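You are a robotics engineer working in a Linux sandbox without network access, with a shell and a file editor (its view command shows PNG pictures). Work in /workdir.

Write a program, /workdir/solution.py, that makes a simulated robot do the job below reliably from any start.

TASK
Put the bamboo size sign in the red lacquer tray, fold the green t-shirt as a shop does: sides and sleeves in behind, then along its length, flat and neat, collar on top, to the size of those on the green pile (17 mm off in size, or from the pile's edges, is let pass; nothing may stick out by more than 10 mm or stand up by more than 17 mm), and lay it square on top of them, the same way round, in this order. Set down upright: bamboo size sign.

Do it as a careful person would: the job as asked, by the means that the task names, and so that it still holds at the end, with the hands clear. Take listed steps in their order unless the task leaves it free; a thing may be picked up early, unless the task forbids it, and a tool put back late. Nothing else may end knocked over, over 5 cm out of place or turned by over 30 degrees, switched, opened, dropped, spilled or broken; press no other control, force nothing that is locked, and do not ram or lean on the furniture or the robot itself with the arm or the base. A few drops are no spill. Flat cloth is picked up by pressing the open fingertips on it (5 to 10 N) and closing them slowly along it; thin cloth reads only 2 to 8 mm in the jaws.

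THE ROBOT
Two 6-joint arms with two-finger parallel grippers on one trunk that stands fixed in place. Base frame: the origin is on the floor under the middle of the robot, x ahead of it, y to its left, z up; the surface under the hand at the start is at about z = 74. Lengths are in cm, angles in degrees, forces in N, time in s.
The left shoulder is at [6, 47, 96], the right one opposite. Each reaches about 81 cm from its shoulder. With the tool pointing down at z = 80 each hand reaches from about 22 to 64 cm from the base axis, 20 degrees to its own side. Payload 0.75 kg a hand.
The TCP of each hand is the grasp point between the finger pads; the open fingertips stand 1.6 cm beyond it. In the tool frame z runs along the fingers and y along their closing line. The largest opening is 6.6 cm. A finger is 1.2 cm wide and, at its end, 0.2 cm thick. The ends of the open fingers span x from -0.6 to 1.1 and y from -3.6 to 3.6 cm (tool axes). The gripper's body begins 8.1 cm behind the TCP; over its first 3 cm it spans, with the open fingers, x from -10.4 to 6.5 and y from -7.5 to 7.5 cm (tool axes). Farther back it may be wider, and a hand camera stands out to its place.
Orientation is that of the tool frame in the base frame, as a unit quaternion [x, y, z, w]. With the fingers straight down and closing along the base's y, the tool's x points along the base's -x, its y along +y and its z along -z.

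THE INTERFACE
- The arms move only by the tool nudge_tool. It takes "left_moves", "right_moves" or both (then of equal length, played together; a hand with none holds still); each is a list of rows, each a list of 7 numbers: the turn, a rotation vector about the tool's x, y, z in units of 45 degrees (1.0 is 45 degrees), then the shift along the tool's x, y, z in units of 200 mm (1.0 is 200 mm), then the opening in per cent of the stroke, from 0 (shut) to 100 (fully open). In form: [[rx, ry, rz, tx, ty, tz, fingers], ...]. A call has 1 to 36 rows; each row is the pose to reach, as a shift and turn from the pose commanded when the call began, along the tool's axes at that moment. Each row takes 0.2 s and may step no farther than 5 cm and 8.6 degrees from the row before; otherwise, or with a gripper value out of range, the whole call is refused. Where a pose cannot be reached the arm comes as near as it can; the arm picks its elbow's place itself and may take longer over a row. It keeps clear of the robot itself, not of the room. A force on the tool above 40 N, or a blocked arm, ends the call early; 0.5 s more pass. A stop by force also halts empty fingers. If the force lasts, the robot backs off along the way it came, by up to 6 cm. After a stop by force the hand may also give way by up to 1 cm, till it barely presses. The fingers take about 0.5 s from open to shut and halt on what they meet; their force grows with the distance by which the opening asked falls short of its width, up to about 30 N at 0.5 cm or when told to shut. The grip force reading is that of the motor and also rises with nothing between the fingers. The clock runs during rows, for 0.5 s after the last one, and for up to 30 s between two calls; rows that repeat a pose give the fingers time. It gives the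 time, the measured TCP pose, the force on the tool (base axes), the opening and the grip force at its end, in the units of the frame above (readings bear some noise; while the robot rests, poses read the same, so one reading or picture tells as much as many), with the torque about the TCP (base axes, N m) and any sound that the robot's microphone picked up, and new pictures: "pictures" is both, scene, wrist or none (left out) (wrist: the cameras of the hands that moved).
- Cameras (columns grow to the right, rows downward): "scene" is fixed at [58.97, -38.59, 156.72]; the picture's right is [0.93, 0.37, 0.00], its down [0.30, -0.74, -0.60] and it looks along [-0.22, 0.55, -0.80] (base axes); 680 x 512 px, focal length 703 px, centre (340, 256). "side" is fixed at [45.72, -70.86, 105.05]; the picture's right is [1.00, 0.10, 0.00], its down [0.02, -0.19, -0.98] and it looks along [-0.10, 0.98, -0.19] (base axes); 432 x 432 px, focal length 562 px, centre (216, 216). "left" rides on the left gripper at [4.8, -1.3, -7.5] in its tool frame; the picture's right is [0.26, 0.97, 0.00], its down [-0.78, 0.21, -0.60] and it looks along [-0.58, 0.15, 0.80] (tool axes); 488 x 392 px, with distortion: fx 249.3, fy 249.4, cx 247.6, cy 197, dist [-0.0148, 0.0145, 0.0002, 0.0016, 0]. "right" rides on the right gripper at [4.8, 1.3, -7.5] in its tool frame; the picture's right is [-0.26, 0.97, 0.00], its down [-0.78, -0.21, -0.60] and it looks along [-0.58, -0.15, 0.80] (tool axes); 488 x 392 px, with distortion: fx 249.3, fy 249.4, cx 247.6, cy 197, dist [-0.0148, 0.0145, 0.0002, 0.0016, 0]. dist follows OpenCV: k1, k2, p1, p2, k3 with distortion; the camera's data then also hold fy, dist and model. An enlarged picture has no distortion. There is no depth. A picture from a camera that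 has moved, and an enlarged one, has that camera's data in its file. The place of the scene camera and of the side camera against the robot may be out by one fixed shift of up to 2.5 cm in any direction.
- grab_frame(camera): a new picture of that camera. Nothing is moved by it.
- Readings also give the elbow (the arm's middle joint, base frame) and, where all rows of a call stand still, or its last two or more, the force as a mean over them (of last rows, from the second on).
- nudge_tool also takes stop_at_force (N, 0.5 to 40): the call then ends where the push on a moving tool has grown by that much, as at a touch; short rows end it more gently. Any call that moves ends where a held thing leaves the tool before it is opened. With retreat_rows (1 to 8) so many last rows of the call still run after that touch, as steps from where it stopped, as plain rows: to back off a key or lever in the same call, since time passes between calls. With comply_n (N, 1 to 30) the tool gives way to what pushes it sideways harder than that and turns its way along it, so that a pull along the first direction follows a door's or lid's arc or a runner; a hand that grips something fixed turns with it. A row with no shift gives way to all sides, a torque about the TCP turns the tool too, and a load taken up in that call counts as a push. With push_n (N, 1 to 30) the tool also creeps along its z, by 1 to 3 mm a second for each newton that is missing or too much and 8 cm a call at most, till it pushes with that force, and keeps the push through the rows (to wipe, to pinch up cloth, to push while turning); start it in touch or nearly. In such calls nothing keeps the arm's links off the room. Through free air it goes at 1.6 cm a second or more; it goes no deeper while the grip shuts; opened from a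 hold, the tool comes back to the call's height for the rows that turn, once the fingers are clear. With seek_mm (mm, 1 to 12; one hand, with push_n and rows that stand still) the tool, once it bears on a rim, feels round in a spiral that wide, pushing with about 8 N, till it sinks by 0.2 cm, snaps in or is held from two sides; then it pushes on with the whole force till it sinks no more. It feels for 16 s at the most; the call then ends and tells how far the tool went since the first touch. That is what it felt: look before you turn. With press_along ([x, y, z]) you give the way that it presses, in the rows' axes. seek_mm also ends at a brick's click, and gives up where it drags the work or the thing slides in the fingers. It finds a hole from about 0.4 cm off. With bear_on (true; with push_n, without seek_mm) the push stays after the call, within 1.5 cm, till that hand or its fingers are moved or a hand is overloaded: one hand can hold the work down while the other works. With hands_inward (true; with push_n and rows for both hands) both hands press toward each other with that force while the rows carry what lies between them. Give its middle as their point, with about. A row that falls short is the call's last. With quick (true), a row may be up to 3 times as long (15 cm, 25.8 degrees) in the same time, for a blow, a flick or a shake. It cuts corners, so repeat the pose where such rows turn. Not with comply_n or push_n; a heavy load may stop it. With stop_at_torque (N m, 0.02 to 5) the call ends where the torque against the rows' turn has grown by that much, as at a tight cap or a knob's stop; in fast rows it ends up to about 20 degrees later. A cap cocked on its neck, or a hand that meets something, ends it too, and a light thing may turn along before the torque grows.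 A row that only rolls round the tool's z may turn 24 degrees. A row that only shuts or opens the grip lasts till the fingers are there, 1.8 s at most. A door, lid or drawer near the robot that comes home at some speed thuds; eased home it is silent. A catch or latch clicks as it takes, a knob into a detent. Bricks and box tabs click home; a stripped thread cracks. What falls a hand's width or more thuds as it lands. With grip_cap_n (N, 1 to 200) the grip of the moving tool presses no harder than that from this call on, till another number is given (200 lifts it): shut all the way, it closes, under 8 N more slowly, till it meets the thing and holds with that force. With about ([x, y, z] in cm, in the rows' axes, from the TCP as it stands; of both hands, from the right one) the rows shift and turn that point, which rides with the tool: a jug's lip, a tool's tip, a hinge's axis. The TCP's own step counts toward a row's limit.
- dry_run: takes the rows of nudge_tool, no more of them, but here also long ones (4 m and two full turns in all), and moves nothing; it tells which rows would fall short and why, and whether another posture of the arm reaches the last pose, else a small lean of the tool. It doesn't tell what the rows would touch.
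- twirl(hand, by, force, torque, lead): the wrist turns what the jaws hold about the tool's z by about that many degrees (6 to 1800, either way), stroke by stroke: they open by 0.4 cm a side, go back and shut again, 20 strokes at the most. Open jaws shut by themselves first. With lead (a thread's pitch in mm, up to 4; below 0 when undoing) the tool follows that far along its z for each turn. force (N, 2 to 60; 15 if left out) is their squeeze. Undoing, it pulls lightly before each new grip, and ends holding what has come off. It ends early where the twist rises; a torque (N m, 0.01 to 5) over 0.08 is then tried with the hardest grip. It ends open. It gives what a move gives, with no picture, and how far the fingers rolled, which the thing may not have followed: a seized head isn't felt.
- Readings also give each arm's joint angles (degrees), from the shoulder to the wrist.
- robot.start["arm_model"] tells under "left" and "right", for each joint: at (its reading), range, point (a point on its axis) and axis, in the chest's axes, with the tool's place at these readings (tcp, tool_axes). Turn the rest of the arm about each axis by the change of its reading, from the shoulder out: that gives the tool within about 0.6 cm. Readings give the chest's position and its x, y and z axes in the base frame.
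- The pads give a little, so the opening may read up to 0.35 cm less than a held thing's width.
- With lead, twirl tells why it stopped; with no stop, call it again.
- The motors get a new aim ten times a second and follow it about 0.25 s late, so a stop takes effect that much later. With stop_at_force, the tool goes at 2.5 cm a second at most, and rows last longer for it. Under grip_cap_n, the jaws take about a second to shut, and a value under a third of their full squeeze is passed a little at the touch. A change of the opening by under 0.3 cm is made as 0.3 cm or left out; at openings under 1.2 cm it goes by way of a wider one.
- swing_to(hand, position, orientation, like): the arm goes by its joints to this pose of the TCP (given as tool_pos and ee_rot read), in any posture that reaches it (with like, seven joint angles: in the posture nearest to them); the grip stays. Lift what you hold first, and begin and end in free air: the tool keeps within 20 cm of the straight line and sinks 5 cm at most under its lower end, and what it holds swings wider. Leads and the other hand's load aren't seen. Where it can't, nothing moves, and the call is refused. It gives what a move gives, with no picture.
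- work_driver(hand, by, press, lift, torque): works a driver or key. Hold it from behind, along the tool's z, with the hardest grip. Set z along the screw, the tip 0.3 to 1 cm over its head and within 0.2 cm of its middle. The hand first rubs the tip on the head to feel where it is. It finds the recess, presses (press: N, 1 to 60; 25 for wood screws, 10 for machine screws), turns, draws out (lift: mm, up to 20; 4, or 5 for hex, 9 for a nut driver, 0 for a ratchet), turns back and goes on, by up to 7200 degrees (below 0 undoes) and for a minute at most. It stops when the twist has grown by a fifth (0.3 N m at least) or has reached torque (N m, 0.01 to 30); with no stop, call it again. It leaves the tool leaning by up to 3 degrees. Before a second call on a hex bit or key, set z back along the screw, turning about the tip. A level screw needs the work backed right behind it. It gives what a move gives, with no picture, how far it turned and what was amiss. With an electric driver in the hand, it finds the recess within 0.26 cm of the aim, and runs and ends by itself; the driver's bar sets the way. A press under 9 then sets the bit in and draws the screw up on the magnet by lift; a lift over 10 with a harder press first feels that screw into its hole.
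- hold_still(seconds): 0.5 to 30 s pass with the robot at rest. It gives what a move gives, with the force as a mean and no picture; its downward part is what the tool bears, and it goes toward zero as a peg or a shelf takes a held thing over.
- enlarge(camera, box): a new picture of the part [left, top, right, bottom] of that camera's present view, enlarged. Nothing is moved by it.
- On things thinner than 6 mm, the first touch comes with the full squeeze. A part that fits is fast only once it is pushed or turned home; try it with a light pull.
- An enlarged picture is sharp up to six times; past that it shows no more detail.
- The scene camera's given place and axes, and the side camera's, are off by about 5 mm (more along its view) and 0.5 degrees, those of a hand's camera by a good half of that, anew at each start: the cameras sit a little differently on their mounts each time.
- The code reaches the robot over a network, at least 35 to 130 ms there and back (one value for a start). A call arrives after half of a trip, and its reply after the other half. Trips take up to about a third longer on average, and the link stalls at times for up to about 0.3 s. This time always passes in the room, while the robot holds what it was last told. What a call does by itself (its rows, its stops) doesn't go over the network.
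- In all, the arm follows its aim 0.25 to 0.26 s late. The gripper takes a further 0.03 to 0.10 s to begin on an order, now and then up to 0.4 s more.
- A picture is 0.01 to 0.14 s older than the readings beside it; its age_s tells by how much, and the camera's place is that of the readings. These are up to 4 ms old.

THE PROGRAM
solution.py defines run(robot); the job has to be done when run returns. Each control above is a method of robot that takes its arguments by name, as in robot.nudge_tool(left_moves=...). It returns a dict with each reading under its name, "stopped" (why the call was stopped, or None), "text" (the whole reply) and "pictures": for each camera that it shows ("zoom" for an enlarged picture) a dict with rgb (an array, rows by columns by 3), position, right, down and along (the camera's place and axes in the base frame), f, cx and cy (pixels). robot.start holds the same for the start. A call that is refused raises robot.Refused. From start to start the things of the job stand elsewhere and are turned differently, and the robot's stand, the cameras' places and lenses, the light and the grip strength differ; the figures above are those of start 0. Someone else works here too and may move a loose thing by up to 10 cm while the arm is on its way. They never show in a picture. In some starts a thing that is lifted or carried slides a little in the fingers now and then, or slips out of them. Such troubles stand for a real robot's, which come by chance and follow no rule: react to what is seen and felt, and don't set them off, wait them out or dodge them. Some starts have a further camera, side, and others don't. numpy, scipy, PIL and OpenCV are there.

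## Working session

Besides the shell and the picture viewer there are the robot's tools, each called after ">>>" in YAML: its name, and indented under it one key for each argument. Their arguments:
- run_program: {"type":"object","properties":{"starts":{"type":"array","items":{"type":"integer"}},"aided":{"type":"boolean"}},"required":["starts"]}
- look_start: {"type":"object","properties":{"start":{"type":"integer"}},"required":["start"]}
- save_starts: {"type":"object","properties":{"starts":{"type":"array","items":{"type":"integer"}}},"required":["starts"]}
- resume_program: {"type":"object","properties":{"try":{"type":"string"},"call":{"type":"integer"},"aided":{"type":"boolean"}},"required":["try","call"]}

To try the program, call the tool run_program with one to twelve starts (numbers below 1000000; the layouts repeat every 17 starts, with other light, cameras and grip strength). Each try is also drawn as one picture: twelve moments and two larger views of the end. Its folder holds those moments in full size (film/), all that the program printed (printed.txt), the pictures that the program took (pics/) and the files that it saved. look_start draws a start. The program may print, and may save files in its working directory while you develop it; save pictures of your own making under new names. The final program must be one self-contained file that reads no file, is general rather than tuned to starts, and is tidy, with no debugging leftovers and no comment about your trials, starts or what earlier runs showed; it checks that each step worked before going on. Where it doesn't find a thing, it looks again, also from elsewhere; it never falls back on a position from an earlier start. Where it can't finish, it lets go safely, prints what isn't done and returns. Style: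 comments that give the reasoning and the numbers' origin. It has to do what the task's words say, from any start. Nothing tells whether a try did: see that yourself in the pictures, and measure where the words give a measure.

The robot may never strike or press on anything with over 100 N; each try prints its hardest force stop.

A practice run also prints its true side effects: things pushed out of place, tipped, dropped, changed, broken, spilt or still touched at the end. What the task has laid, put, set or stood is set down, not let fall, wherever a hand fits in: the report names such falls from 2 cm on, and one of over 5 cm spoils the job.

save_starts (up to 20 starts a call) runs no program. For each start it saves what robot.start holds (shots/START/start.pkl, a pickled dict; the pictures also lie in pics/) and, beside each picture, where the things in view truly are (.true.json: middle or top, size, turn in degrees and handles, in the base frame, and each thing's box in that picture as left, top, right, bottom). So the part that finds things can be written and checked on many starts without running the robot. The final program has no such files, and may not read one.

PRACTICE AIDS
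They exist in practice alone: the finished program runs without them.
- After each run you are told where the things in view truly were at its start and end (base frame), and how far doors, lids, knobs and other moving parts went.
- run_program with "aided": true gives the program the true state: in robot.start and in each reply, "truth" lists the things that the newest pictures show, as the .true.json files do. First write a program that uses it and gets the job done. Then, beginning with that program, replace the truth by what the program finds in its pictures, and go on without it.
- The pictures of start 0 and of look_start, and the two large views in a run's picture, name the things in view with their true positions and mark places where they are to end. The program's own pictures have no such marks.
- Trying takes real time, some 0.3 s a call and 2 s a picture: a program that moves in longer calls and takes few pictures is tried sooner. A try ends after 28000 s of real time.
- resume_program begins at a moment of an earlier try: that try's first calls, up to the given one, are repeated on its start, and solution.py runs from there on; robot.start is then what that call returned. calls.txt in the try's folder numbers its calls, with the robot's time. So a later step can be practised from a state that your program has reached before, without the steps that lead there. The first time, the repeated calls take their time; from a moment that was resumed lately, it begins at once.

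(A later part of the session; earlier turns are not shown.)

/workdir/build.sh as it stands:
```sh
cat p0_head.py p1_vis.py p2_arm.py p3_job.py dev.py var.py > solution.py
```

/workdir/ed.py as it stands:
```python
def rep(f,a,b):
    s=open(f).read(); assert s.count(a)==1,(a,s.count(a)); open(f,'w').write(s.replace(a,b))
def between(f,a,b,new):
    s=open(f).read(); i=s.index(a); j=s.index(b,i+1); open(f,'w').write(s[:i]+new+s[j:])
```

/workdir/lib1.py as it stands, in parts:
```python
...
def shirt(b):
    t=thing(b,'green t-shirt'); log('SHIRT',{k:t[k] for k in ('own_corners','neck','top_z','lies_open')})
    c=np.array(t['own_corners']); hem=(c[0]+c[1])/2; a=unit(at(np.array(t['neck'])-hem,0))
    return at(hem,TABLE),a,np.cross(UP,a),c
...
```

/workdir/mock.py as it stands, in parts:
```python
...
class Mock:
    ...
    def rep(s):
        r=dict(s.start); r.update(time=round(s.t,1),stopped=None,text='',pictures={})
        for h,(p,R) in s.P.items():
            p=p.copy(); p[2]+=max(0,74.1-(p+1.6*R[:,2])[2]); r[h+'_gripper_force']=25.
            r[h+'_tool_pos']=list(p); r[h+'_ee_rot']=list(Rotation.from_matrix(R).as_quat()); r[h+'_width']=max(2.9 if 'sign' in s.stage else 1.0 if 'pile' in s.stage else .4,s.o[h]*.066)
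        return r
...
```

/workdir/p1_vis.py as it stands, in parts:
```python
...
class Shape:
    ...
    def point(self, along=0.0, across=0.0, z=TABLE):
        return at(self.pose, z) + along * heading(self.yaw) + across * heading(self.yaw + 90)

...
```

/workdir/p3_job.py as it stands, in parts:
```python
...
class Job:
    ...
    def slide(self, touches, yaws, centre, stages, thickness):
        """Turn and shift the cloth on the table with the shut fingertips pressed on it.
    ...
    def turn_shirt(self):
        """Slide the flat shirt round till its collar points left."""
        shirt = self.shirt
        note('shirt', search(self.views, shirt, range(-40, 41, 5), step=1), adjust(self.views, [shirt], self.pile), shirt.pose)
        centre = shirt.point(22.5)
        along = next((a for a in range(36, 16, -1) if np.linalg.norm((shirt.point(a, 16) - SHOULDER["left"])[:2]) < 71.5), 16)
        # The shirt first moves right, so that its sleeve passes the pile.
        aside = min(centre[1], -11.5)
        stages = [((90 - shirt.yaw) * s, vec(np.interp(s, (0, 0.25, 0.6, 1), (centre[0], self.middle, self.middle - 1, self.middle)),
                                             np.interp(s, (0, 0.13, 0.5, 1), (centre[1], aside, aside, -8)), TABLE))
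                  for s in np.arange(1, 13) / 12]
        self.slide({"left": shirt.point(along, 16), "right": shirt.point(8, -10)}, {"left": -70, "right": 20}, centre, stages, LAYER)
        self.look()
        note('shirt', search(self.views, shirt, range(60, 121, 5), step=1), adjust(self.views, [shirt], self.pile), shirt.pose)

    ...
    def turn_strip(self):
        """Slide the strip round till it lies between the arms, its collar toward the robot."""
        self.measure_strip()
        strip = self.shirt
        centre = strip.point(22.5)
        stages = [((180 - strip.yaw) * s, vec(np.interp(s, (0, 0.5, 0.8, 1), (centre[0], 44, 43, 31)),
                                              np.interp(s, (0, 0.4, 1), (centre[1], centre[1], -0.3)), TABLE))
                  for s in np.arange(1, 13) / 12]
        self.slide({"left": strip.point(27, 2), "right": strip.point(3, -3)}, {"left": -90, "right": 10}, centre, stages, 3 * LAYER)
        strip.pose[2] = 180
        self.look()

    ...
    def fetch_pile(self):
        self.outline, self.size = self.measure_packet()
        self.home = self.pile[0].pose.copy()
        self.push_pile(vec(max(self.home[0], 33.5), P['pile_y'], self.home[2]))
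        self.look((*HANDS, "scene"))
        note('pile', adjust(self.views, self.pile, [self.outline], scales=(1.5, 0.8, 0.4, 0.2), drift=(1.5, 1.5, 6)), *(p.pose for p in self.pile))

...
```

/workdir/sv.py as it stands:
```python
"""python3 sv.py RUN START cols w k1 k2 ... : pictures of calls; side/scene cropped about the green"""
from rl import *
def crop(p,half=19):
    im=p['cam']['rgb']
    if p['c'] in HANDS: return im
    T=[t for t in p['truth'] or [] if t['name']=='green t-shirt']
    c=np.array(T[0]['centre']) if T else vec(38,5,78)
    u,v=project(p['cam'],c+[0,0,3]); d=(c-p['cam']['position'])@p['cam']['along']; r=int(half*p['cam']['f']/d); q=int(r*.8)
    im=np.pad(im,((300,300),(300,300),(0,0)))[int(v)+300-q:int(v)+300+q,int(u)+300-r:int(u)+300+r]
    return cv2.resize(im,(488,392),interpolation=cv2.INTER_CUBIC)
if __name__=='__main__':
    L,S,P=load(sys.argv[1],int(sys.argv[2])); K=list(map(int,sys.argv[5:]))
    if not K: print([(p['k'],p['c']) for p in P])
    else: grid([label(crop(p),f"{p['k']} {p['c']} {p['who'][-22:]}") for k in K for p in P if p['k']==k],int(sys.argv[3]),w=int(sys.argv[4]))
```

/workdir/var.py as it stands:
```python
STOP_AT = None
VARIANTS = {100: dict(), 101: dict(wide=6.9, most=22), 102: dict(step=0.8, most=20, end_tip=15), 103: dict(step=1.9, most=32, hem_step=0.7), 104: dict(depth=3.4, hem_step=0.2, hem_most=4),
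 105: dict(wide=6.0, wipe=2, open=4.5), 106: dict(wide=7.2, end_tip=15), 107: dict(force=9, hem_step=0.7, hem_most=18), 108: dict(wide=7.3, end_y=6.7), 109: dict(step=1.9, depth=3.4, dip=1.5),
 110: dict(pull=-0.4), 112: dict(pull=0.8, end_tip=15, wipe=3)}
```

```bash
cd /workdir && python3 - <<'E'
from ed import rep
rep('p3_job.py','{"left": -90, "right": 10}, centre','{"left": -90, "right": 40}, centre')
rep('p3_job.py','''self.slide({"left": shirt.point(along, 16),''','''self.slide({"left": shirt.point(along, min(16, self.middle - 26)),''')
rep('p3_job.py','max(self.home[0], 33.5)','max(self.home[0], 31.5)')
E
sh build.sh; for i in 100 101 110 112; do python3 mock.py q $i & done; wait
```

```text
100 sim time 161 {'fold_second_side l platform': 0.3, 'turn_strip hands': 0.4, 'turn_strip l platform': 1.7, 'fold_in_half l table': 1.3, 'fold_in_half l platform': 1.2, 'fold_in_half l pile': 1.6, 'fold_in_half r table': 1.7, 'fold_in_half r platform': 1.1, 'fetch_pile l pile': 1.1, 'lay_on_pile hands': 1.3, 'lay_on_pile l pile': 1.0, 'return_pile l pile': 1.5}
101 sim time 161 {'fold_second_side l platform': 0.3, 'turn_strip hands': 0.3, 'turn_strip l platform': 1.8, 'fold_in_half l table': 1.3, 'fold_in_half l platform': 1.2, 'fold_in_half l pile': 0.1, 'fold_in_half r table': 1.7, 'fold_in_half r platform': 1.1, 'fetch_pile l pile': 0.9, 'lay_on_pile l pile': 0.8, 'lay_on_pile r reach': 1.3, 'return_pile l pile': 0.9}
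110 sim time 161 {'turn_shirt l platform': 1.1, 'turn_shirt r platform': 1.3, 'fold_second_side l platform': 0.3, 'fold_second_side r wall': 0.7, 'turn_strip hands': 0.4, 'turn_strip l platform': 1.7, 'turn_strip r wall': 0.6, 'fold_in_half l table': 1.3, 'fold_in_half l wall': 1.3, 'fold_in_half l platform': 1.2, 'fold_in_half r wall': 1.4, 'fold_in_half r platform': 1.2, 'fetch_pile l platform': 1.8, 'fetch_pile l pile': 0.9, 'lay_on_pile hands': 1.3, 'lay_on_pile l pile': 1.4, 'return_pile l pile': 0.9}
112 sim time 161 {'fold_second_side l platform': 0.3, 'turn_strip hands': 0.4, 'fold_in_half l table': 1.3, 'fold_in_half l platform': 1.2, 'fold_in_half l pile': 0.3, 'fold_in_half r table': 1.7, 'fold_in_half r platform': 1.1, 'fetch_pile l pile': 1.5, 'lay_on_pile hands': 1.2, 'lay_on_pile l sing': 1.7, 'lay_on_pile l pile': 0.3, 'lay_on_pile r reach': 1.2, 'return_pile l pile': 1.6}
```

```bash
cd /workdir && K="turn_strip hands" python3 mock.py q 100 | head -20
```

```text
hands 1.8 ([37.5, -2.7, 73.8], [0.02, -0.03, -1.0]) ([63.1, -7.5, 73.8], [0.46, 0.32, -0.83])
hands 1.2 ([36.5, -2.7, 73.8], [0.01, -0.01, -1.0]) ([62.3, -5.8, 73.8], [0.47, 0.35, -0.81])
hands 1.0 ([35.4, -2.6, 73.8], [-0.0, 0.0, -1.0]) ([61.4, -4.1, 73.8], [0.49, 0.38, -0.79])
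hands 1.4 ([33.8, -2.6, 73.8], [-0.0, 0.0, -1.0]) ([59.8, -2.9, 73.8], [0.45, 0.37, -0.81])
hands 1.8 ([32.2, -2.6, 73.8], [-0.0, 0.0, -1.0]) ([58.2, -1.8, 73.8], [0.42, 0.37, -0.83])
hands 2.2 ([30.5, -2.5, 73.8], [-0.0, 0.0, -1.0]) ([56.5, -0.6, 73.8], [0.39, 0.36, -0.85])
hands 2.4 ([29.0, -2.5, 73.8], [-0.0, 0.0, -1.0]) ([54.8, 0.5, 73.8], [0.37, 0.36, -0.86])
hands 0.4 ([26.4, 2.8, 84.3], [-0.0, -0.0, -1.0]) ([49.9, -2.1, 84.0], [0.31, 0.28, -0.91])
100 sim time 161 {'fold_second_side l platform': 0.3, 'turn_strip hands': 0.4, 'turn_strip l platform': 1.7, 'fold_in_half l table': 1.3, 'fold_in_half l platform': 1.2, 'fold_in_half l pile': 1.6, 'fold_in_half r table': 1.7, 'fold_in_half r platform': 1.1, 'fetch_pile l pile': 1.1, 'lay_on_pile hands': 1.3, 'lay_on_pile l pile': 1.0, 'return_pile l pile': 1.5}
```

```bash
cd /workdir && python3 - <<'E'
from ed import rep
rep('p3_job.py','{"left": -90, "right": 40}, centre','{"left": -90, "right": 18}, centre')
rep('p3_job.py','np.interp(s, (0, 0.5, 0.8, 1), (centre[0], 44, 43, 31))','np.interp(s, (0, 0.25, 0.5, 0.8, 1), (centre[0], 46.8, 44, 43, 31))')
E
sh build.sh; for i in 100 110; do python3 mock.py q $i & done; wait
```

```text
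110 sim time 161 {'turn_shirt l platform': 1.1, 'turn_shirt r platform': 1.3, 'fold_second_side l platform': 0.3, 'fold_second_side r wall': 0.7, 'turn_strip l platform': 1.7, 'turn_strip r wall': 0.0, 'fold_in_half l table': 1.3, 'fold_in_half l wall': 1.3, 'fold_in_half l platform': 1.2, 'fold_in_half r wall': 1.4, 'fold_in_half r platform': 1.2, 'fetch_pile l platform': 1.8, 'fetch_pile l pile': 0.9, 'lay_on_pile hands': 1.3, 'lay_on_pile l pile': 1.4, 'return_pile l pile': 0.9}
100 sim time 161 {'fold_second_side l platform': 0.3, 'turn_strip l platform': 1.7, 'fold_in_half l table': 1.3, 'fold_in_half l platform': 1.2, 'fold_in_half l pile': 1.6, 'fold_in_half r table': 1.7, 'fold_in_half r platform': 1.1, 'fetch_pile l pile': 1.1, 'lay_on_pile hands': 1.3, 'lay_on_pile l pile': 1.0, 'return_pile l pile': 1.5}
```

```bash
cd /workdir && sh build.sh && cp p3_job.py old/p3_job_016.py && ls runs
```

```text
002_start0
003_start0
003_start6
003_start7
004_start0
004_start12
006_start0
006_start29
006_start39
006_start44
006_start5
006_start56
007_start0
007_start29
007_start39
007_start44
008_start39
009_start0
009_start13
009_start14
009_start15
009_start18
009_start19
009_start29
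009_start44
009_start5
009_start50
009_start6
009_start8
010_start0
010_start18
010_start19
010_start29
010_start39
010_start44
010_start5
010_start6
011_start0
011_start18
011_start19
011_start29
011_start39
011_start44
011_start5
011_start6
012_start0
012_start18
012_start19
012_start29
012_start39
012_start44
012_start5
012_start50
012_start51
012_start56
012_start6
012_start68
013_start0
013_start18
013_start19
013_start29
013_start39
013_start44
013_start5
013_start50
013_start51
013_start56
013_start6
013_start68
014_start0
014_start18
014_start19
014_start29
014_start39
014_start44
014_start5
014_start50
014_start51
014_start56
014_start6
014_start68
015_start0
015_start18
015_start19
015_start29
015_start39
015_start44
015_start5
015_start50
015_start51
015_start56
015_start6
015_start68
```

>>> run_program:
  starts: [100,101,102,103,104,105,106,107,108,109,110,112]
  aided: true

```text
start 100: the program ran to its end; ended at 186 s after 154 calls; force stops 0; side effects: none; picture: runs/016_start100/film.png
truly, at the start (base frame, cm): bamboo size sign middle [33.1, 30.0, 80.9], turned -81.0 degrees; red lacquer tray top [54.7, 31.5, 74.5], turned -90.0 degrees; green t-shirt middle [47.1, -12.0, 74.2], its own corners (two of the hem, then the upper outer ends) [[24.9, 5.9, 74.2], [23.1, -27.4, 74.2], [57.2, -37.9, 74.3], [60.0, 12.5, 74.3]], the middle of its top edge [67.4, -13.2, 74.2], 100% lying open; folded green t-shirt middle [33.4, 30.4, 77.1], turned -85.0 degrees; folded green t-shirt middle [34.8, 30.0, 75.0], turned -87.0 degrees; lacquer tray middle [54.7, 31.5, 74.6], turned -90.0 degrees; tea towel middle [37.4, 53.1, 75.4], its own corners [[40.0, 51.5, 74.1], [45.5, 47.7, 74.1], [32.6, 45.9, 74.1], [26.9, 62.8, 74.7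]], 37% lying open
truly, at the end (base frame, cm): bamboo size sign middle [54.6, 30.9, 77.2], turned -71.0 degrees; red lacquer tray top [54.7, 31.5, 74.5], turned -90.0 degrees; green t-shirt middle [30.4, 30.5, 79.3], its own corners (two of the hem, then the upper outer ends) [[40.4, 34.5, 79.2], [40.8, 28.5, 79.0], [31.9, 36.4, 79.4], [34.4, 25.3, 79.7]], the middle of its top edge [41.8, 31.5, 78.6], 27% lying open; folded green t-shirt middle [33.3, 30.4, 77.1], turned -86.0 degrees; folded green t-shirt middle [34.7, 30.4, 75.0], turned -87.0 degrees; tea towel middle [37.4, 53.1, 75.4], its own corners [[40.0, 51.5, 74.1], [45.5, 47.7, 74.1], [32.6, 45.9, 74.1], [26.9, 62.8, 74.7]], 37% lying open

start 101: the program ran to its end; ended at 116 s after 92 calls; force stops 0; side effects: none; picture: runs/016_start101/film.png
truly, at the start (base frame, cm): bamboo size sign middle [38.4, 31.2, 80.9], turned -90.0 degrees; red lacquer tray top [65.3, 29.7, 74.5], turned -93.0 degrees; green t-shirt middle [50.4, -12.1, 74.2], its own corners (two of the hem, then the upper outer ends) [[29.4, 7.2, 74.2], [25.5, -25.9, 74.2], [58.8, -38.5, 74.3], [64.7, 11.6, 74.3]], the middle of its top edge [70.6, -14.4, 74.2], 100% lying open; folded green t-shirt middle [38.7, 31.5, 77.1], turned -94.0 degrees; folded green t-shirt middle [39.7, 30.2, 75.0], turned -96.0 degrees; tea towel middle [42.4, 53.1, 75.4], its own corners [[45.0, 51.5, 74.1], [50.5, 47.7, 74.1], [37.6, 45.9, 74.1], [31.9, 62.8, 74.7]], 37% lying open; lacquer tray middle [65.3, 29.7, 74.6], turned -93.0 degrees
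truly, at the end (base frame, cm): bamboo size sign middle [65.6, 29.1, 77.2], turned -75.0 degrees; red lacquer tray top [65.3, 29.7, 74.5], turned -93.0 degrees; green t-shirt middle [36.1, -0.9, 75.2], its own corners (two of the hem, then the upper outer ends) [[26.2, -0.8, 74.6], [28.8, -6.6, 75.0], [33.8, 6.4, 75.8], [32.2, -7.0, 74.5]], the middle of its top edge [24.0, -0.6, 74.2], 27% lying open; folded green t-shirt middle [38.7, 31.5, 77.1], turned -94.0 degrees; folded green t-shirt middle [39.7, 30.2, 75.0], turned -96.0 degrees

start 102: the program ran to its end; ended at 187 s after 154 calls; force stops 0; side effects: none; picture: runs/016_start102/film.png
truly, at the start (base frame, cm): bamboo size sign middle [33.2, 31.3, 80.9], turned -83.0 degrees; red lacquer tray top [64.4, 30.9, 74.5], turned -81.0 degrees; green t-shirt middle [44.7, -6.5, 74.2], its own corners (two of the hem, then the upper outer ends) [[21.9, 10.6, 74.2], [21.2, -22.7, 74.2], [55.7, -32.0, 74.3], [56.7, 18.5, 74.3]], the middle of its top edge [65.0, -6.9, 74.2], 100% lying open; folded green t-shirt middle [33.5, 31.7, 77.1], turned -87.0 degrees; folded green t-shirt middle [34.7, 31.1, 75.0], turned -90.0 degrees; tea towel middle [37.4, 58.1, 75.4], its own corners [[40.0, 56.5, 74.1], [45.5, 52.7, 74.1], [32.6, 50.9, 74.1], [26.9, 67.8, 74.7]], 37% lying open; lacquer tray middle [64.4, 30.9, 74.6], turned -81.0 degrees
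truly, at the end (base frame, cm): bamboo size sign middle [65.0, 31.1, 77.2], turned -70.0 degrees; red lacquer tray top [64.4, 30.9, 74.5], turned -81.0 degrees; green t-shirt middle [31.3, 31.7, 79.2], its own corners (two of the hem, then the upper outer ends) [[41.1, 36.5, 78.5], [40.8, 28.2, 78.9], [35.0, 36.4, 79.1], [36.7, 27.7, 79.6]], the middle of its top edge [43.1, 33.1, 78.3], 29% lying open; folded green t-shirt middle [33.4, 31.5, 77.1], turned -86.0 degrees; folded green t-shirt middle [34.8, 31.4, 75.0], turned -87.0 degrees

start 103: the program ran to its end; ended at 195 s after 152 calls; force stops 0; side effects: none; picture: runs/016_start103/film.png
truly, at the start (base frame, cm): bamboo size sign middle [32.7, 29.7, 80.9], turned -89.0 degrees; red lacquer tray top [58.6, 30.2, 74.5], turned -65.0 degrees; green t-shirt middle [46.5, -10.8, 74.2], its own corners (two of the hem, then the upper outer ends) [[23.5, 6.0, 74.2], [23.2, -27.2, 74.2], [57.8, -36.1, 74.3], [58.2, 14.3, 74.3]], the middle of its top edge [66.8, -11.0, 74.2], 100% lying open; folded green t-shirt middle [33.0, 30.0, 77.1], turned -93.0 degrees; folded green t-shirt middle [34.0, 28.9, 75.0], turned -96.0 degrees; tea towel middle [37.4, 53.1, 75.4], its own corners [[40.0, 51.5, 74.1], [45.5, 47.7, 74.1], [32.6, 45.9, 74.1], [26.9, 62.8, 74.7]], 37% lying open; lacquer tray middle [58.6, 30.2, 74.6], turned -65.0 degrees
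truly, at the end (base frame, cm): bamboo size sign middle [59.3, 30.2, 77.2], turned -63.0 degrees; red lacquer tray top [58.6, 30.2, 74.5], turned -65.0 degrees; green t-shirt middle [30.3, 29.7, 79.1], its own corners (two of the hem, then the upper outer ends) [[37.3, 38.2, 78.6], [39.6, 25.7, 78.7], [34.5, 34.8, 78.9], [37.6, 25.1, 79.8]], the middle of its top edge [43.1, 28.1, 78.3], 31% lying open; folded green t-shirt middle [33.1, 29.3, 77.1], turned -91.0 degrees; folded green t-shirt middle [34.2, 28.8, 75.0], turned -92.0 degrees; tea towel middle [37.4, 53.1, 75.4], its own corners [[40.0, 51.5, 74.1], [45.5, 47.7, 74.1], [32.6, 45.9, 74.1], [26.9, 62.8, 74.7]], 37% lying open

start 104: the program ran to its end; ended at 191 s after 165 calls; force stops 0; side effects: none; picture: runs/016_start104/film.png
truly, at the start (base frame, cm): bamboo size sign middle [33.1, 32.9, 80.9], turned -81.0 degrees; red lacquer tray top [63.3, 33.7, 74.5], turned -67.0 degrees; green t-shirt middle [47.5, -6.2, 74.2], its own corners (two of the hem, then the upper outer ends) [[24.6, 10.7, 74.2], [24.2, -22.6, 74.2], [58.7, -31.6, 74.3], [59.2, 18.9, 74.2]], the middle of its top edge [67.8, -6.5, 74.2], 100% lying open; folded green t-shirt middle [33.4, 33.3, 77.1], turned -85.0 degrees; folded green t-shirt middle [34.8, 32.9, 75.0], turned -87.0 degrees; tea towel middle [37.4, 58.1, 75.4], its own corners [[40.0, 56.5, 74.1], [45.5, 52.7, 74.1], [32.6, 50.9, 74.1], [26.9, 67.8, 74.7]], 37% lying open; lacquer tray middle [63.3, 33.7, 74.6], turned -67.0 degrees
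truly, at the end (base frame, cm): bamboo size sign middle [64.0, 33.3, 77.2], turned -65.0 degrees; red lacquer tray top [63.3, 33.7, 74.5], turned -67.0 degrees; green t-shirt middle [30.9, 33.4, 79.3], its own corners (two of the hem, then the upper outer ends) [[39.9, 39.3, 78.3], [41.4, 27.9, 79.0], [30.8, 38.9, 79.1], [38.8, 30.7, 80.0]], the middle of its top edge [42.8, 33.1, 78.5], 30% lying open; folded green t-shirt middle [32.8, 33.8, 77.1], turned -79.0 degrees; folded green t-shirt middle [33.9, 34.7, 75.0], turned -81.0 degrees

start 105: the program ran to its end; ended at 182 s after 153 calls; force stops 1, the hardest at 40 N; side effects: none; picture: runs/016_start105/film.png
truly, at the start (base frame, cm): bamboo size sign middle [33.2, 32.7, 80.9], turned -82.0 degrees; red lacquer tray top [57.6, 32.3, 74.5], turned -81.0 degrees; green t-shirt middle [47.0, -6.0, 74.2], its own corners (two of the hem, then the upper outer ends) [[25.9, 13.2, 74.2], [22.1, -19.9, 74.2], [55.6, -32.3, 74.3], [61.2, 17.8, 74.3]], the middle of its top edge [67.2, -8.2, 74.2], 100% lying open; folded green t-shirt middle [33.5, 33.0, 77.1], turned -86.0 degrees; folded green t-shirt middle [34.8, 32.5, 75.0], turned -89.0 degrees; lacquer tray middle [57.6, 32.3, 74.6], turned -81.0 degrees; tea towel middle [37.4, 58.1, 75.4], its own corners [[40.0, 56.5, 74.1], [45.5, 52.7, 74.1], [32.6, 50.9, 74.1], [26.9, 67.8, 74.7]], 37% lying open
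truly, at the end (base frame, cm): bamboo size sign middle [57.8, 32.3, 77.2], turned -76.0 degrees; red lacquer tray top [57.6, 32.3, 74.5], turned -81.0 degrees; green t-shirt middle [31.3, 31.5, 79.5], its own corners (two of the hem, then the upper outer ends) [[40.5, 34.3, 78.9], [39.8, 27.1, 79.4], [34.0, 35.5, 79.1], [37.3, 27.9, 80.7]], the middle of its top edge [43.7, 32.5, 78.3], 29% lying open; folded green t-shirt middle [33.1, 31.7, 77.1], turned -92.0 degrees; folded green t-shirt middle [34.3, 31.8, 75.0], turned -91.0 degrees

start 106: the program ran to its end; ended at 190 s after 155 calls; force stops 0; side effects: none; picture: runs/016_start106/film.png
truly, at the start (base frame, cm): bamboo size sign middle [33.1, 30.3, 80.9], turned -85.0 degrees; red lacquer tray top [62.0, 31.5, 74.5], turned -59.0 degrees; green t-shirt middle [47.4, -6.9, 74.2], its own corners (two of the hem, then the upper outer ends) [[26.2, 12.2, 74.2], [22.6, -20.9, 74.2], [56.1, -33.2, 74.3], [61.3, 16.9, 74.2]], the middle of its top edge [67.6, -9.1, 74.2], 100% lying open; folded green t-shirt middle [33.4, 30.6, 77.1], turned -89.0 degrees; folded green t-shirt middle [34.5, 29.9, 75.0], turned -91.0 degrees; lacquer tray middle [62.0, 31.5, 74.6], turned -59.0 degrees; tea towel middle [37.4, 58.1, 75.4], its own corners [[40.0, 56.5, 74.1], [45.5, 52.7, 74.1], [32.6, 50.9, 74.1], [26.9, 67.8, 74.7]], 37% lying open
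truly, at the end (base frame, cm): bamboo size sign middle [62.0, 31.3, 77.2], turned -59.0 degrees; red lacquer tray top [62.0, 31.5, 74.5], turned -59.0 degrees; green t-shirt middle [30.3, 31.4, 79.2], its own corners (two of the hem, then the upper outer ends) [[40.0, 34.6, 78.8], [40.7, 26.4, 78.6], [32.2, 37.1, 79.2], [36.5, 28.5, 79.3]], the middle of its top edge [42.0, 33.5, 78.3], 29% lying open; folded green t-shirt middle [33.5, 30.9, 77.1], turned -89.0 degrees; folded green t-shirt middle [34.6, 30.6, 75.0], turned -90.0 degrees

start 107: the program ran to its end; ended at 198 s after 154 calls; force stops 0; side effects: none; picture: runs/016_start107/film.png
truly, at the start (base frame, cm): bamboo size sign middle [32.7, 32.5, 80.9], turned -82.0 degrees; red lacquer tray top [59.1, 37.2, 74.5], turned -91.0 degrees; green t-shirt middle [48.6, -7.7, 74.2], its own corners (two of the hem, then the upper outer ends) [[27.1, 11.1, 74.2], [24.0, -22.1, 74.2], [57.7, -33.8, 74.3], [62.4, 16.4, 74.3]], the middle of its top edge [68.8, -9.5, 74.2], 100% lying open; folded green t-shirt middle [33.0, 32.9, 77.1], turned -86.0 degrees; folded green t-shirt middle [34.4, 32.4, 75.0], turned -88.0 degrees; tea towel middle [37.4, 58.1, 75.4], its own corners [[40.0, 56.5, 74.1], [45.5, 52.7, 74.1], [32.6, 50.9, 74.1], [26.9, 67.8, 74.7]], 37% lying open; lacquer tray middle [59.1, 37.2, 74.6], turned -91.0 degrees
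truly, at the end (base frame, cm): bamboo size sign middle [59.5, 36.9, 77.2], turned -72.0 degrees; red lacquer tray top [59.1, 37.2, 74.5], turned -91.0 degrees; green t-shirt middle [30.7, 32.7, 79.4], its own corners (two of the hem, then the upper outer ends) [[40.2, 37.1, 78.9], [39.0, 32.0, 79.8], [33.2, 38.8, 79.4], [36.7, 28.0, 80.5]], the middle of its top edge [42.6, 33.1, 78.3], 28% lying open; folded green t-shirt middle [32.7, 32.8, 77.1], turned -84.0 degrees; folded green t-shirt middle [34.2, 33.0, 75.0], turned -85.0 degrees

start 108: the program ran to its end; ended at 180 s after 152 calls; force stops 0; side effects: none; picture: runs/016_start108/film.png
truly, at the start (base frame, cm): bamboo size sign middle [33.4, 32.3, 80.9], turned -81.0 degrees; red lacquer tray top [58.5, 34.1, 74.5], turned -100.0 degrees; green t-shirt middle [47.4, -5.6, 74.2], its own corners (two of the hem, then the upper outer ends) [[25.5, 12.8, 74.2], [23.1, -20.4, 74.2], [57.0, -31.5, 74.3], [60.5, 18.7, 74.3]], the middle of its top edge [67.6, -7.0, 74.2], 100% lying open; folded green t-shirt middle [33.7, 32.6, 77.1], turned -85.0 degrees; folded green t-shirt middle [35.0, 32.2, 75.0], turned -87.0 degrees; lacquer tray middle [58.5, 34.1, 74.6], turned -100.0 degrees; tea towel middle [37.4, 58.1, 75.4], its own corners [[40.0, 56.5, 74.1], [45.5, 52.7, 74.1], [32.6, 50.9, 74.1], [26.9, 67.8, 74.7]], 37% lying open
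truly, at the end (base frame, cm): bamboo size sign middle [58.2, 34.4, 77.2], turned -79.0 degrees; red lacquer tray top [58.5, 34.1, 74.5], turned -100.0 degrees; green t-shirt middle [30.8, 32.5, 79.2], its own corners (two of the hem, then the upper outer ends) [[41.0, 40.0, 78.4], [39.9, 25.8, 78.8], [32.6, 37.9, 79.0], [36.7, 28.5, 80.3]], the middle of its top edge [42.6, 33.3, 78.3], 30% lying open; folded green t-shirt middle [33.3, 32.4, 77.1], turned -83.0 degrees; folded green t-shirt middle [34.6, 32.7, 75.0], turned -84.0 degrees

start 109: the program ran to its end; ended at 198 s after 168 calls; force stops 1, the hardest at 40 N; side effects: none; picture: runs/016_start109/film.png
truly, at the start (base frame, cm): bamboo size sign middle [33.0, 31.4, 80.9], turned -90.0 degrees; red lacquer tray top [62.0, 36.7, 74.5], turned -90.0 degrees; green t-shirt middle [45.7, -7.1, 74.2], its own corners (two of the hem, then the upper outer ends) [[25.3, 12.9, 74.2], [20.3, -20.0, 74.2], [53.2, -33.8, 74.3], [60.9, 16.1, 74.3]], the middle of its top edge [65.8, -10.2, 74.2], 100% lying open; folded green t-shirt middle [33.3, 31.7, 77.1], turned -94.0 degrees; folded green t-shirt middle [34.3, 30.4, 75.0], turned -97.0 degrees; tea towel middle [37.4, 58.1, 75.4], its own corners [[40.0, 56.5, 74.1], [45.5, 52.7, 74.1], [32.6, 50.9, 74.1], [26.9, 67.8, 74.7]], 37% lying open; lacquer tray middle [62.0, 36.7, 74.6], turned -90.0 degrees
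truly, at the end (base frame, cm): bamboo size sign middle [61.8, 36.5, 77.2], turned -72.0 degrees; red lacquer tray top [62.0, 36.7, 74.5], turned -90.0 degrees; green t-shirt middle [31.1, 30.7, 79.3], its own corners (two of the hem, then the upper outer ends) [[42.9, 34.4, 78.7], [38.9, 24.8, 78.9], [34.2, 36.1, 79.6], [36.2, 25.6, 79.8]], the middle of its top edge [42.7, 28.8, 78.3], 29% lying open; folded green t-shirt middle [33.7, 30.2, 77.1], turned -99.0 degrees; folded green t-shirt middle [34.7, 29.7, 75.0], turned -99.0 degrees

start 110: the program ran to its end; ended at 183 s after 152 calls; force stops 0; side effects: none; picture: runs/016_start110/film.png
truly, at the start (base frame, cm): bamboo size sign middle [28.7, 32.2, 80.9], turned -86.0 degrees; red lacquer tray top [55.6, 29.4, 74.5], turned -85.0 degrees; green t-shirt middle [41.5, -6.7, 74.2], its own corners (two of the hem, then the upper outer ends) [[18.7, 10.4, 74.2], [18.0, -22.9, 74.2], [52.5, -32.2, 74.3], [53.5, 18.3, 74.3]], the middle of its top edge [61.8, -7.1, 74.2], 100% lying open; folded green t-shirt middle [29.1, 32.6, 77.1], turned -90.0 degrees; folded green t-shirt middle [30.1, 31.7, 75.0], turned -92.0 degrees; lacquer tray middle [55.6, 29.4, 74.6], turned -85.0 degrees; tea towel middle [32.4, 58.1, 75.4], its own corners [[35.0, 56.5, 74.1], [40.5, 52.7, 74.1], [27.6, 50.9, 74.1], [21.9, 67.8, 74.7]], 37% lying open
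truly, at the end (base frame, cm): bamboo size sign middle [56.2, 30.1, 77.2], turned -61.0 degrees; red lacquer tray top [55.6, 29.4, 74.5], turned -85.0 degrees; green t-shirt middle [29.0, 32.1, 79.2], its own corners (two of the hem, then the upper outer ends) [[38.3, 35.8, 78.5], [38.4, 27.0, 78.6], [33.5, 37.6, 79.5], [33.8, 27.1, 79.5]], the middle of its top edge [40.9, 31.7, 78.3], 29% lying open; folded green t-shirt middle [29.6, 32.1, 77.1], turned -87.0 degrees; folded green t-shirt middle [30.9, 32.0, 75.0], turned -87.0 degrees

start 112: the program ran to its end; ended at 190 s after 154 calls; force stops 0; side effects: none; picture: runs/016_start112/film.png
truly, at the start (base frame, cm): bamboo size sign middle [37.9, 29.6, 80.9], turned -79.0 degrees; red lacquer tray top [62.3, 30.3, 74.5], turned -81.0 degrees; green t-shirt middle [51.0, -12.2, 74.2], its own corners (two of the hem, then the upper outer ends) [[30.7, 7.8, 74.2], [25.6, -25.1, 74.2], [58.4, -38.8, 74.2], [66.2, 11.0, 74.3]], the middle of its top edge [71.1, -15.3, 74.2], 100% lying open; folded green t-shirt middle [38.1, 29.9, 77.1], turned -83.0 degrees; folded green t-shirt middle [39.5, 29.7, 75.0], turned -86.0 degrees; lacquer tray middle [62.3, 30.3, 74.6], turned -81.0 degrees; tea towel middle [42.4, 53.1, 75.4], its own corners [[45.0, 51.5, 74.1], [50.5, 47.7, 74.1], [37.6, 45.9, 74.1], [31.9, 62.8, 74.7]], 37% lying open
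truly, at the end (base frame, cm): bamboo size sign middle [62.4, 30.3, 77.2], turned -72.0 degrees; red lacquer tray top [62.3, 30.3, 74.5], turned -81.0 degrees; green t-shirt middle [35.5, 29.1, 79.3], its own corners (two of the hem, then the upper outer ends) [[44.1, 30.1, 78.6], [45.1, 25.5, 78.6], [37.3, 35.6, 79.3], [41.4, 25.1, 79.5]], the middle of its top edge [47.6, 31.5, 78.3], 30% lying open; folded green t-shirt middle [37.8, 29.8, 77.1], turned -80.0 degrees; folded green t-shirt middle [39.3, 30.3, 75.0], turned -81.0 degrees
```

```bash
cd /workdir && cat tops.py rl.py t12.py who.py && python3 t12.py 016 fold_in fetch return end; grep -A12 Traceback runs/016_start101/log.txt | tail -20; grep -h STOP runs/016_start*/log.txt | cut -c1-250
```

```text
"""python3 tops.py RUN scale stage,stage starts... : top views at the lookout after each stage"""
from rl import *
run=int(sys.argv[1]); s=float(sys.argv[2]); names=sys.argv[3].split(','); ims=[]
I=list(map(int,sys.argv[4:])) or starts(run)
for n in names:
  for i in I:
    L,S,P=load(run,i); st=S[1][2]
    k=[j for j,x in enumerate(S) if n in x[0]]
    Q=[]
    if k:
        lo=S[k[0]][1]; hi=S[k[0]+1][1] if k[0]+1<len(S) else 1e9
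        Q=[p for p in P if lo<p['k']<=hi and 'look' in p['who'] and p['c'] in HANDS][-2:]
    if len(Q)<2: ims.append(np.zeros((9,9,3),np.uint8)); continue
    y0,y1=(-36,22) if n in('first','second','turn_shirt') else (-8,50) if n in('lay','pat','return') else (-26,32)
    A,B=[tp(mkview(p,st,True),s=s,x0=16,x1=72,y0=y0,y1=y1,z=78.2 if n in('lay','pat','return') else 74.8) for p in Q]
    c=int((y1+(8 if n in('first','second','turn_shirt') else 22))*s); A[:,c:]=B[:,c:]; ims.append(label(A,f'{i} {n}'))
grid(ims,min(len(I),max(1,int(1950/(58*s)))))
"""read a run's log"""
import pickle,glob,sys
from c2 import *
from vis import top,project
def load(run,i):
    d=sorted(glob.glob(f'runs/{int(run):03}_start{i}'))[0]
    L,S=pickle.load(open(d+'/log.pkl','rb')); out=[]; last={}
    for k,(who,kw,rep) in enumerate(L):
        last={**last,**rep}
        for c,cam in (rep.get('pictures') or {}).items(): out.append(dict(k=k,c=c,cam=cam,truth=rep.get('truth'),r=last,who=who))
    return L,S,out
def starts(run): return sorted(int(d.split('start')[-1]) for d in glob.glob(f'runs/{int(run):03}_start*'))
def grid(ims,cols,name='v/a.jpg',w=None):
    if w: ims=[cv2.resize(i,(w,int(w*i.shape[0]/i.shape[1])),interpolation=cv2.INTER_AREA) for i in ims]
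    H=max(i.shape[0] for i in ims); W=max(i.shape[1] for i in ims)
    ims=[np.pad(i,((0,H-i.shape[0]),(0,W-i.shape[1]),(0,0))) for i in ims]
    ims+=[np.zeros_like(ims[0])]*(-len(ims)%cols)
    Image.fromarray(np.vstack([np.hstack(ims[k:k+cols]) for k in range(0,len(ims),cols)])).save(name,quality=88)
def label(im,t):
    im=np.ascontiguousarray(im); cv2.putText(im,str(t),(4,im.shape[0]-6),0,.55,(255,255,255),3); cv2.putText(im,str(t),(4,im.shape[0]-6),0,.55,(200,0,0),1); return im
def mkview(p,st=None,fitted=False):
    c=p['c']; g=st['grey'][c] if st and c in st['grey'] else table_colour(p['cam'])
    piv=tip(p['r'],c) if c in HANDS else np.array(p['cam']['position'],float)
    if fitted: return View(p['cam'],g,piv,(.03,.05),st['errors'][c])
    return View(p['cam'],g,piv,(.6,2.5) if c in HANDS else (1.3,.5))

def tp(v,**k):
    o,ax=v.camera(); cam={**v.picture,'position':o,'right':ax[:,0],'down':ax[:,1],'along':ax[:,2]}; return top(cam,**k)
from rl import *
run=int(sys.argv[1]); N=sys.argv[2:]
for i in starts(run):
    L,S,P=load(run,i); o=f'{i:2}'
    for n in N:
        k=([s[1] for s in S if n in s[0]]+[1e9])[0]
        Q=[t for p in P if p['k']<=k for t in p['truth'] or [] if t['name']=='green t-shirt']
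        if not Q: continue
        t=Q[-1]; c=np.array(t['own_corners']); nk=np.array(t['neck'])
        o+=f" | hem {(c[0,:2]-nk[:2]).round(1)} {(c[1,:2]-nk[:2]).round(1)} neck {nk[:2].round(1)} top {t['top_z']:.1f}"
    print(o)
"""python3 who.py RUN cols w 'who:cam:index,...' starts : pictures chosen by caller name"""
from sv import *
run=int(sys.argv[1]); ims=[]
for i in list(map(int,sys.argv[5:])) or starts(run):
    L,S,P=load(run,i)
    for spec in sys.argv[4].split(','):
        w,c,n,*h=spec.split(':'); Q=[p for p in P if w in p['who'] and p['c']==c]
        try: p=Q[int(n)]; ims.append(label(crop(p,*map(float,h)),f"{i} #{p['k']}"))
        except IndexError: ims.append(np.zeros((392,488,3),np.uint8))
grid(ims,int(sys.argv[2]),w=int(sys.argv[3]))
100 | hem [39.1  1.5] [38.4 -2.5] neck [15.9 -0.5] top 76.6 | hem [-0.1  1.2] [-1.  -3.2] neck [25.  -1.5] top 78.4 | hem [-1.2  3.1] [-1.2 -2.9] neck [41.8 23.4] top 81.1 | hem [-1.4  3. ] [-1. -3.] neck [41.8 31.5] top 81.1
101 | hem [32.9  2.8] [31.7  0.5] neck [22.4 -1.4] top 76.3 | hem [ 2.2 -0.2] [ 4.8 -6. ] neck [24.  -0.6] top 78.5 | hem [ 2.2 -0.2] [ 4.8 -6. ] neck [24.  -0.6] top 78.5 | hem [ 2.2 -0.2] [ 4.8 -6. ] neck [24.  -0.6] top 78.5
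102 | hem [39.4  0.9] [38.2 -2.1] neck [16.   0.3] top 76.4 | hem [ 1.1 -0.4] [ 1.4 -3.4] neck [23.7  0.3] top 78.0 | hem [-1.7  3.6] [-2.6 -4.7] neck [43.2 23.9] top 81.2 | hem [-2.   3.4] [-2.3 -4.9] neck [43.1 33.1] top 81.1
103 | hem [38.1 -1.6] [37.9 -5.1] neck [15.8  1. ] top 76.5 | hem [3.1 2.3] [ 1.9 -1.2] neck [24.  -1.8] top 78.4 | hem [-5.  10.5] [-3.6 -2.2] neck [42.5 21.6] top 81.3 | hem [-5.8 10.1] [-3.5 -2.4] neck [43.1 28.1] top 81.3
104 | hem [37.1  1.1] [40.8 -4.6] neck [16. -1.] top 77.3 | hem [2.5 0.2] [ 0.3 -6.6] neck [24.2  0.4] top 78.2 | hem [-2.3  6.4] [-1.7 -5.1] neck [43.8 21.1] top 81.6 | hem [-2.9  6.2] [-1.4 -5.2] neck [42.8 33.1] top 81.6
105 | hem [37.9 -1.6] [37.8 -5.1] neck [16.2  0.9] top 76.4 | hem [2.5 0.4] [ 2.1 -2.6] neck [23.2 -0.9] top 77.6 | hem [-3.1  1.8] [-4.  -5.3] neck [43.3 26.8] top 82.8 | hem [-3.2  1.8] [-3.9 -5.4] neck [43.7 32.5] top 82.7
106 | hem [38.3  1.6] [39.6 -2.3] neck [16.2 -0.4] top 76.3 | hem [ 0.5 -0.3] [ 0.2 -4.5] neck [25.7  1.5] top 77.7 | hem [-1.9  1.3] [-1.9 -7. ] neck [41.7 24.7] top 81.0 | hem [-2.   1.1] [-1.3 -7.1] neck [42.  33.5] top 81.0
107 | hem [39.1  1.1] [38.2 -0.8] neck [15.8 -0.4] top 76.1 | hem [0.9 0.8] [2.3 0.1] neck [24.  -1.2] top 78.0 | hem [-2.   4.2] [-3.6 -0.8] neck [42.8 22.8] top 81.4 | hem [-2.4  4. ] [-3.6 -1.1] neck [42.6 33.1] top 81.4
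108 | hem [38.9  0.4] [38.8 -3.8] neck [15.7 -0.1] top 77.3 | hem [ 1.3 -1.6] [ 1. -8.] neck [24.6  1.9] top 77.7 | hem [-0.9  6.7] [-3.2 -7.3] neck [43.  22.9] top 81.5 | hem [-1.6  6.7] [-2.7 -7.5] neck [42.6 33.3] top 81.5
109 | hem [37.7  3.4] [38.2 -1. ] neck [16.3 -1. ] top 76.6 | hem [1.2 0.7] [ 1.  -3.3] neck [25.  -0.9] top 77.8 | hem [0.2 5.7] [-3.8 -4. ] neck [41.5 22.9] top 81.3 | hem [0.2 5.6] [-3.8 -4. ] neck [42.7 28.8] top 81.3
110 | hem [41.9  0.9] [41.2 -1.9] neck [13.  -0.7] top 76.3 | hem [0.8 1.8] [ 2.1 -2.9] neck [24.1 -2.6] top 78.0 | hem [-2.4  4.2] [-2.8 -4.6] neck [41.1 22.8] top 81.2 | hem [-2.6  4.1] [-2.5 -4.7] neck [40.9 31.7] top 81.2
112 | hem [31.4  2.4] [31.6  0. ] neck [22.6 -1.8] top 76.3 | hem [ 1.6 -2.5] [ 1.9 -5.2] neck [24.2  0.3] top 77.8 | hem [-3.6 -1.2] [-2.8 -5.8] neck [48.3 24.4] top 81.8 | hem [-3.5 -1.4] [-2.5 -6. ] neck [47.6 31.5] top 81.8
Traceback (most recent call last):
  File "solution.py", line 1012, in run
    try: _run(_px)
         ~~~~^^^^^
  File "solution.py", line 972, in run
    job.attempt(step)
    ~~~~~~~~~~~^^^^^^
  File "solution.py", line 960, in attempt
    return step()
  File "solution.py", line 895, in fetch_pile
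    self.outline, self.size = self.measure_packet()
                              ~~~~~~~~~~~~~~~~~~~^^
  File "solution.py", line 867, in measure_packet
[96] attempt.fetch_pile.push_pile t=129.1 STOP=stopped in row 7 (left hand): the force on the tool passed its limit at 40 N (the readings are from after the stop); the commanded pose is now the measured one | l [34.7, 43.6, 75.1] F=[-1, -1, 1] w=6.55
[111] attempt.fetch_pile.push_pile t=144.7 STOP=stopped in row 8 (left hand): the force on the tool passed its limit at 40 N (the readings are from after the stop); the commanded pose is now the measured one | l [34.1, 40.6, 74.7] F=[0, 0, -1] w=6.59
```

```bash
cd /workdir && python3 tops.py 016 5.5 turn_strip,half,lay
```

```text
(no output)
```

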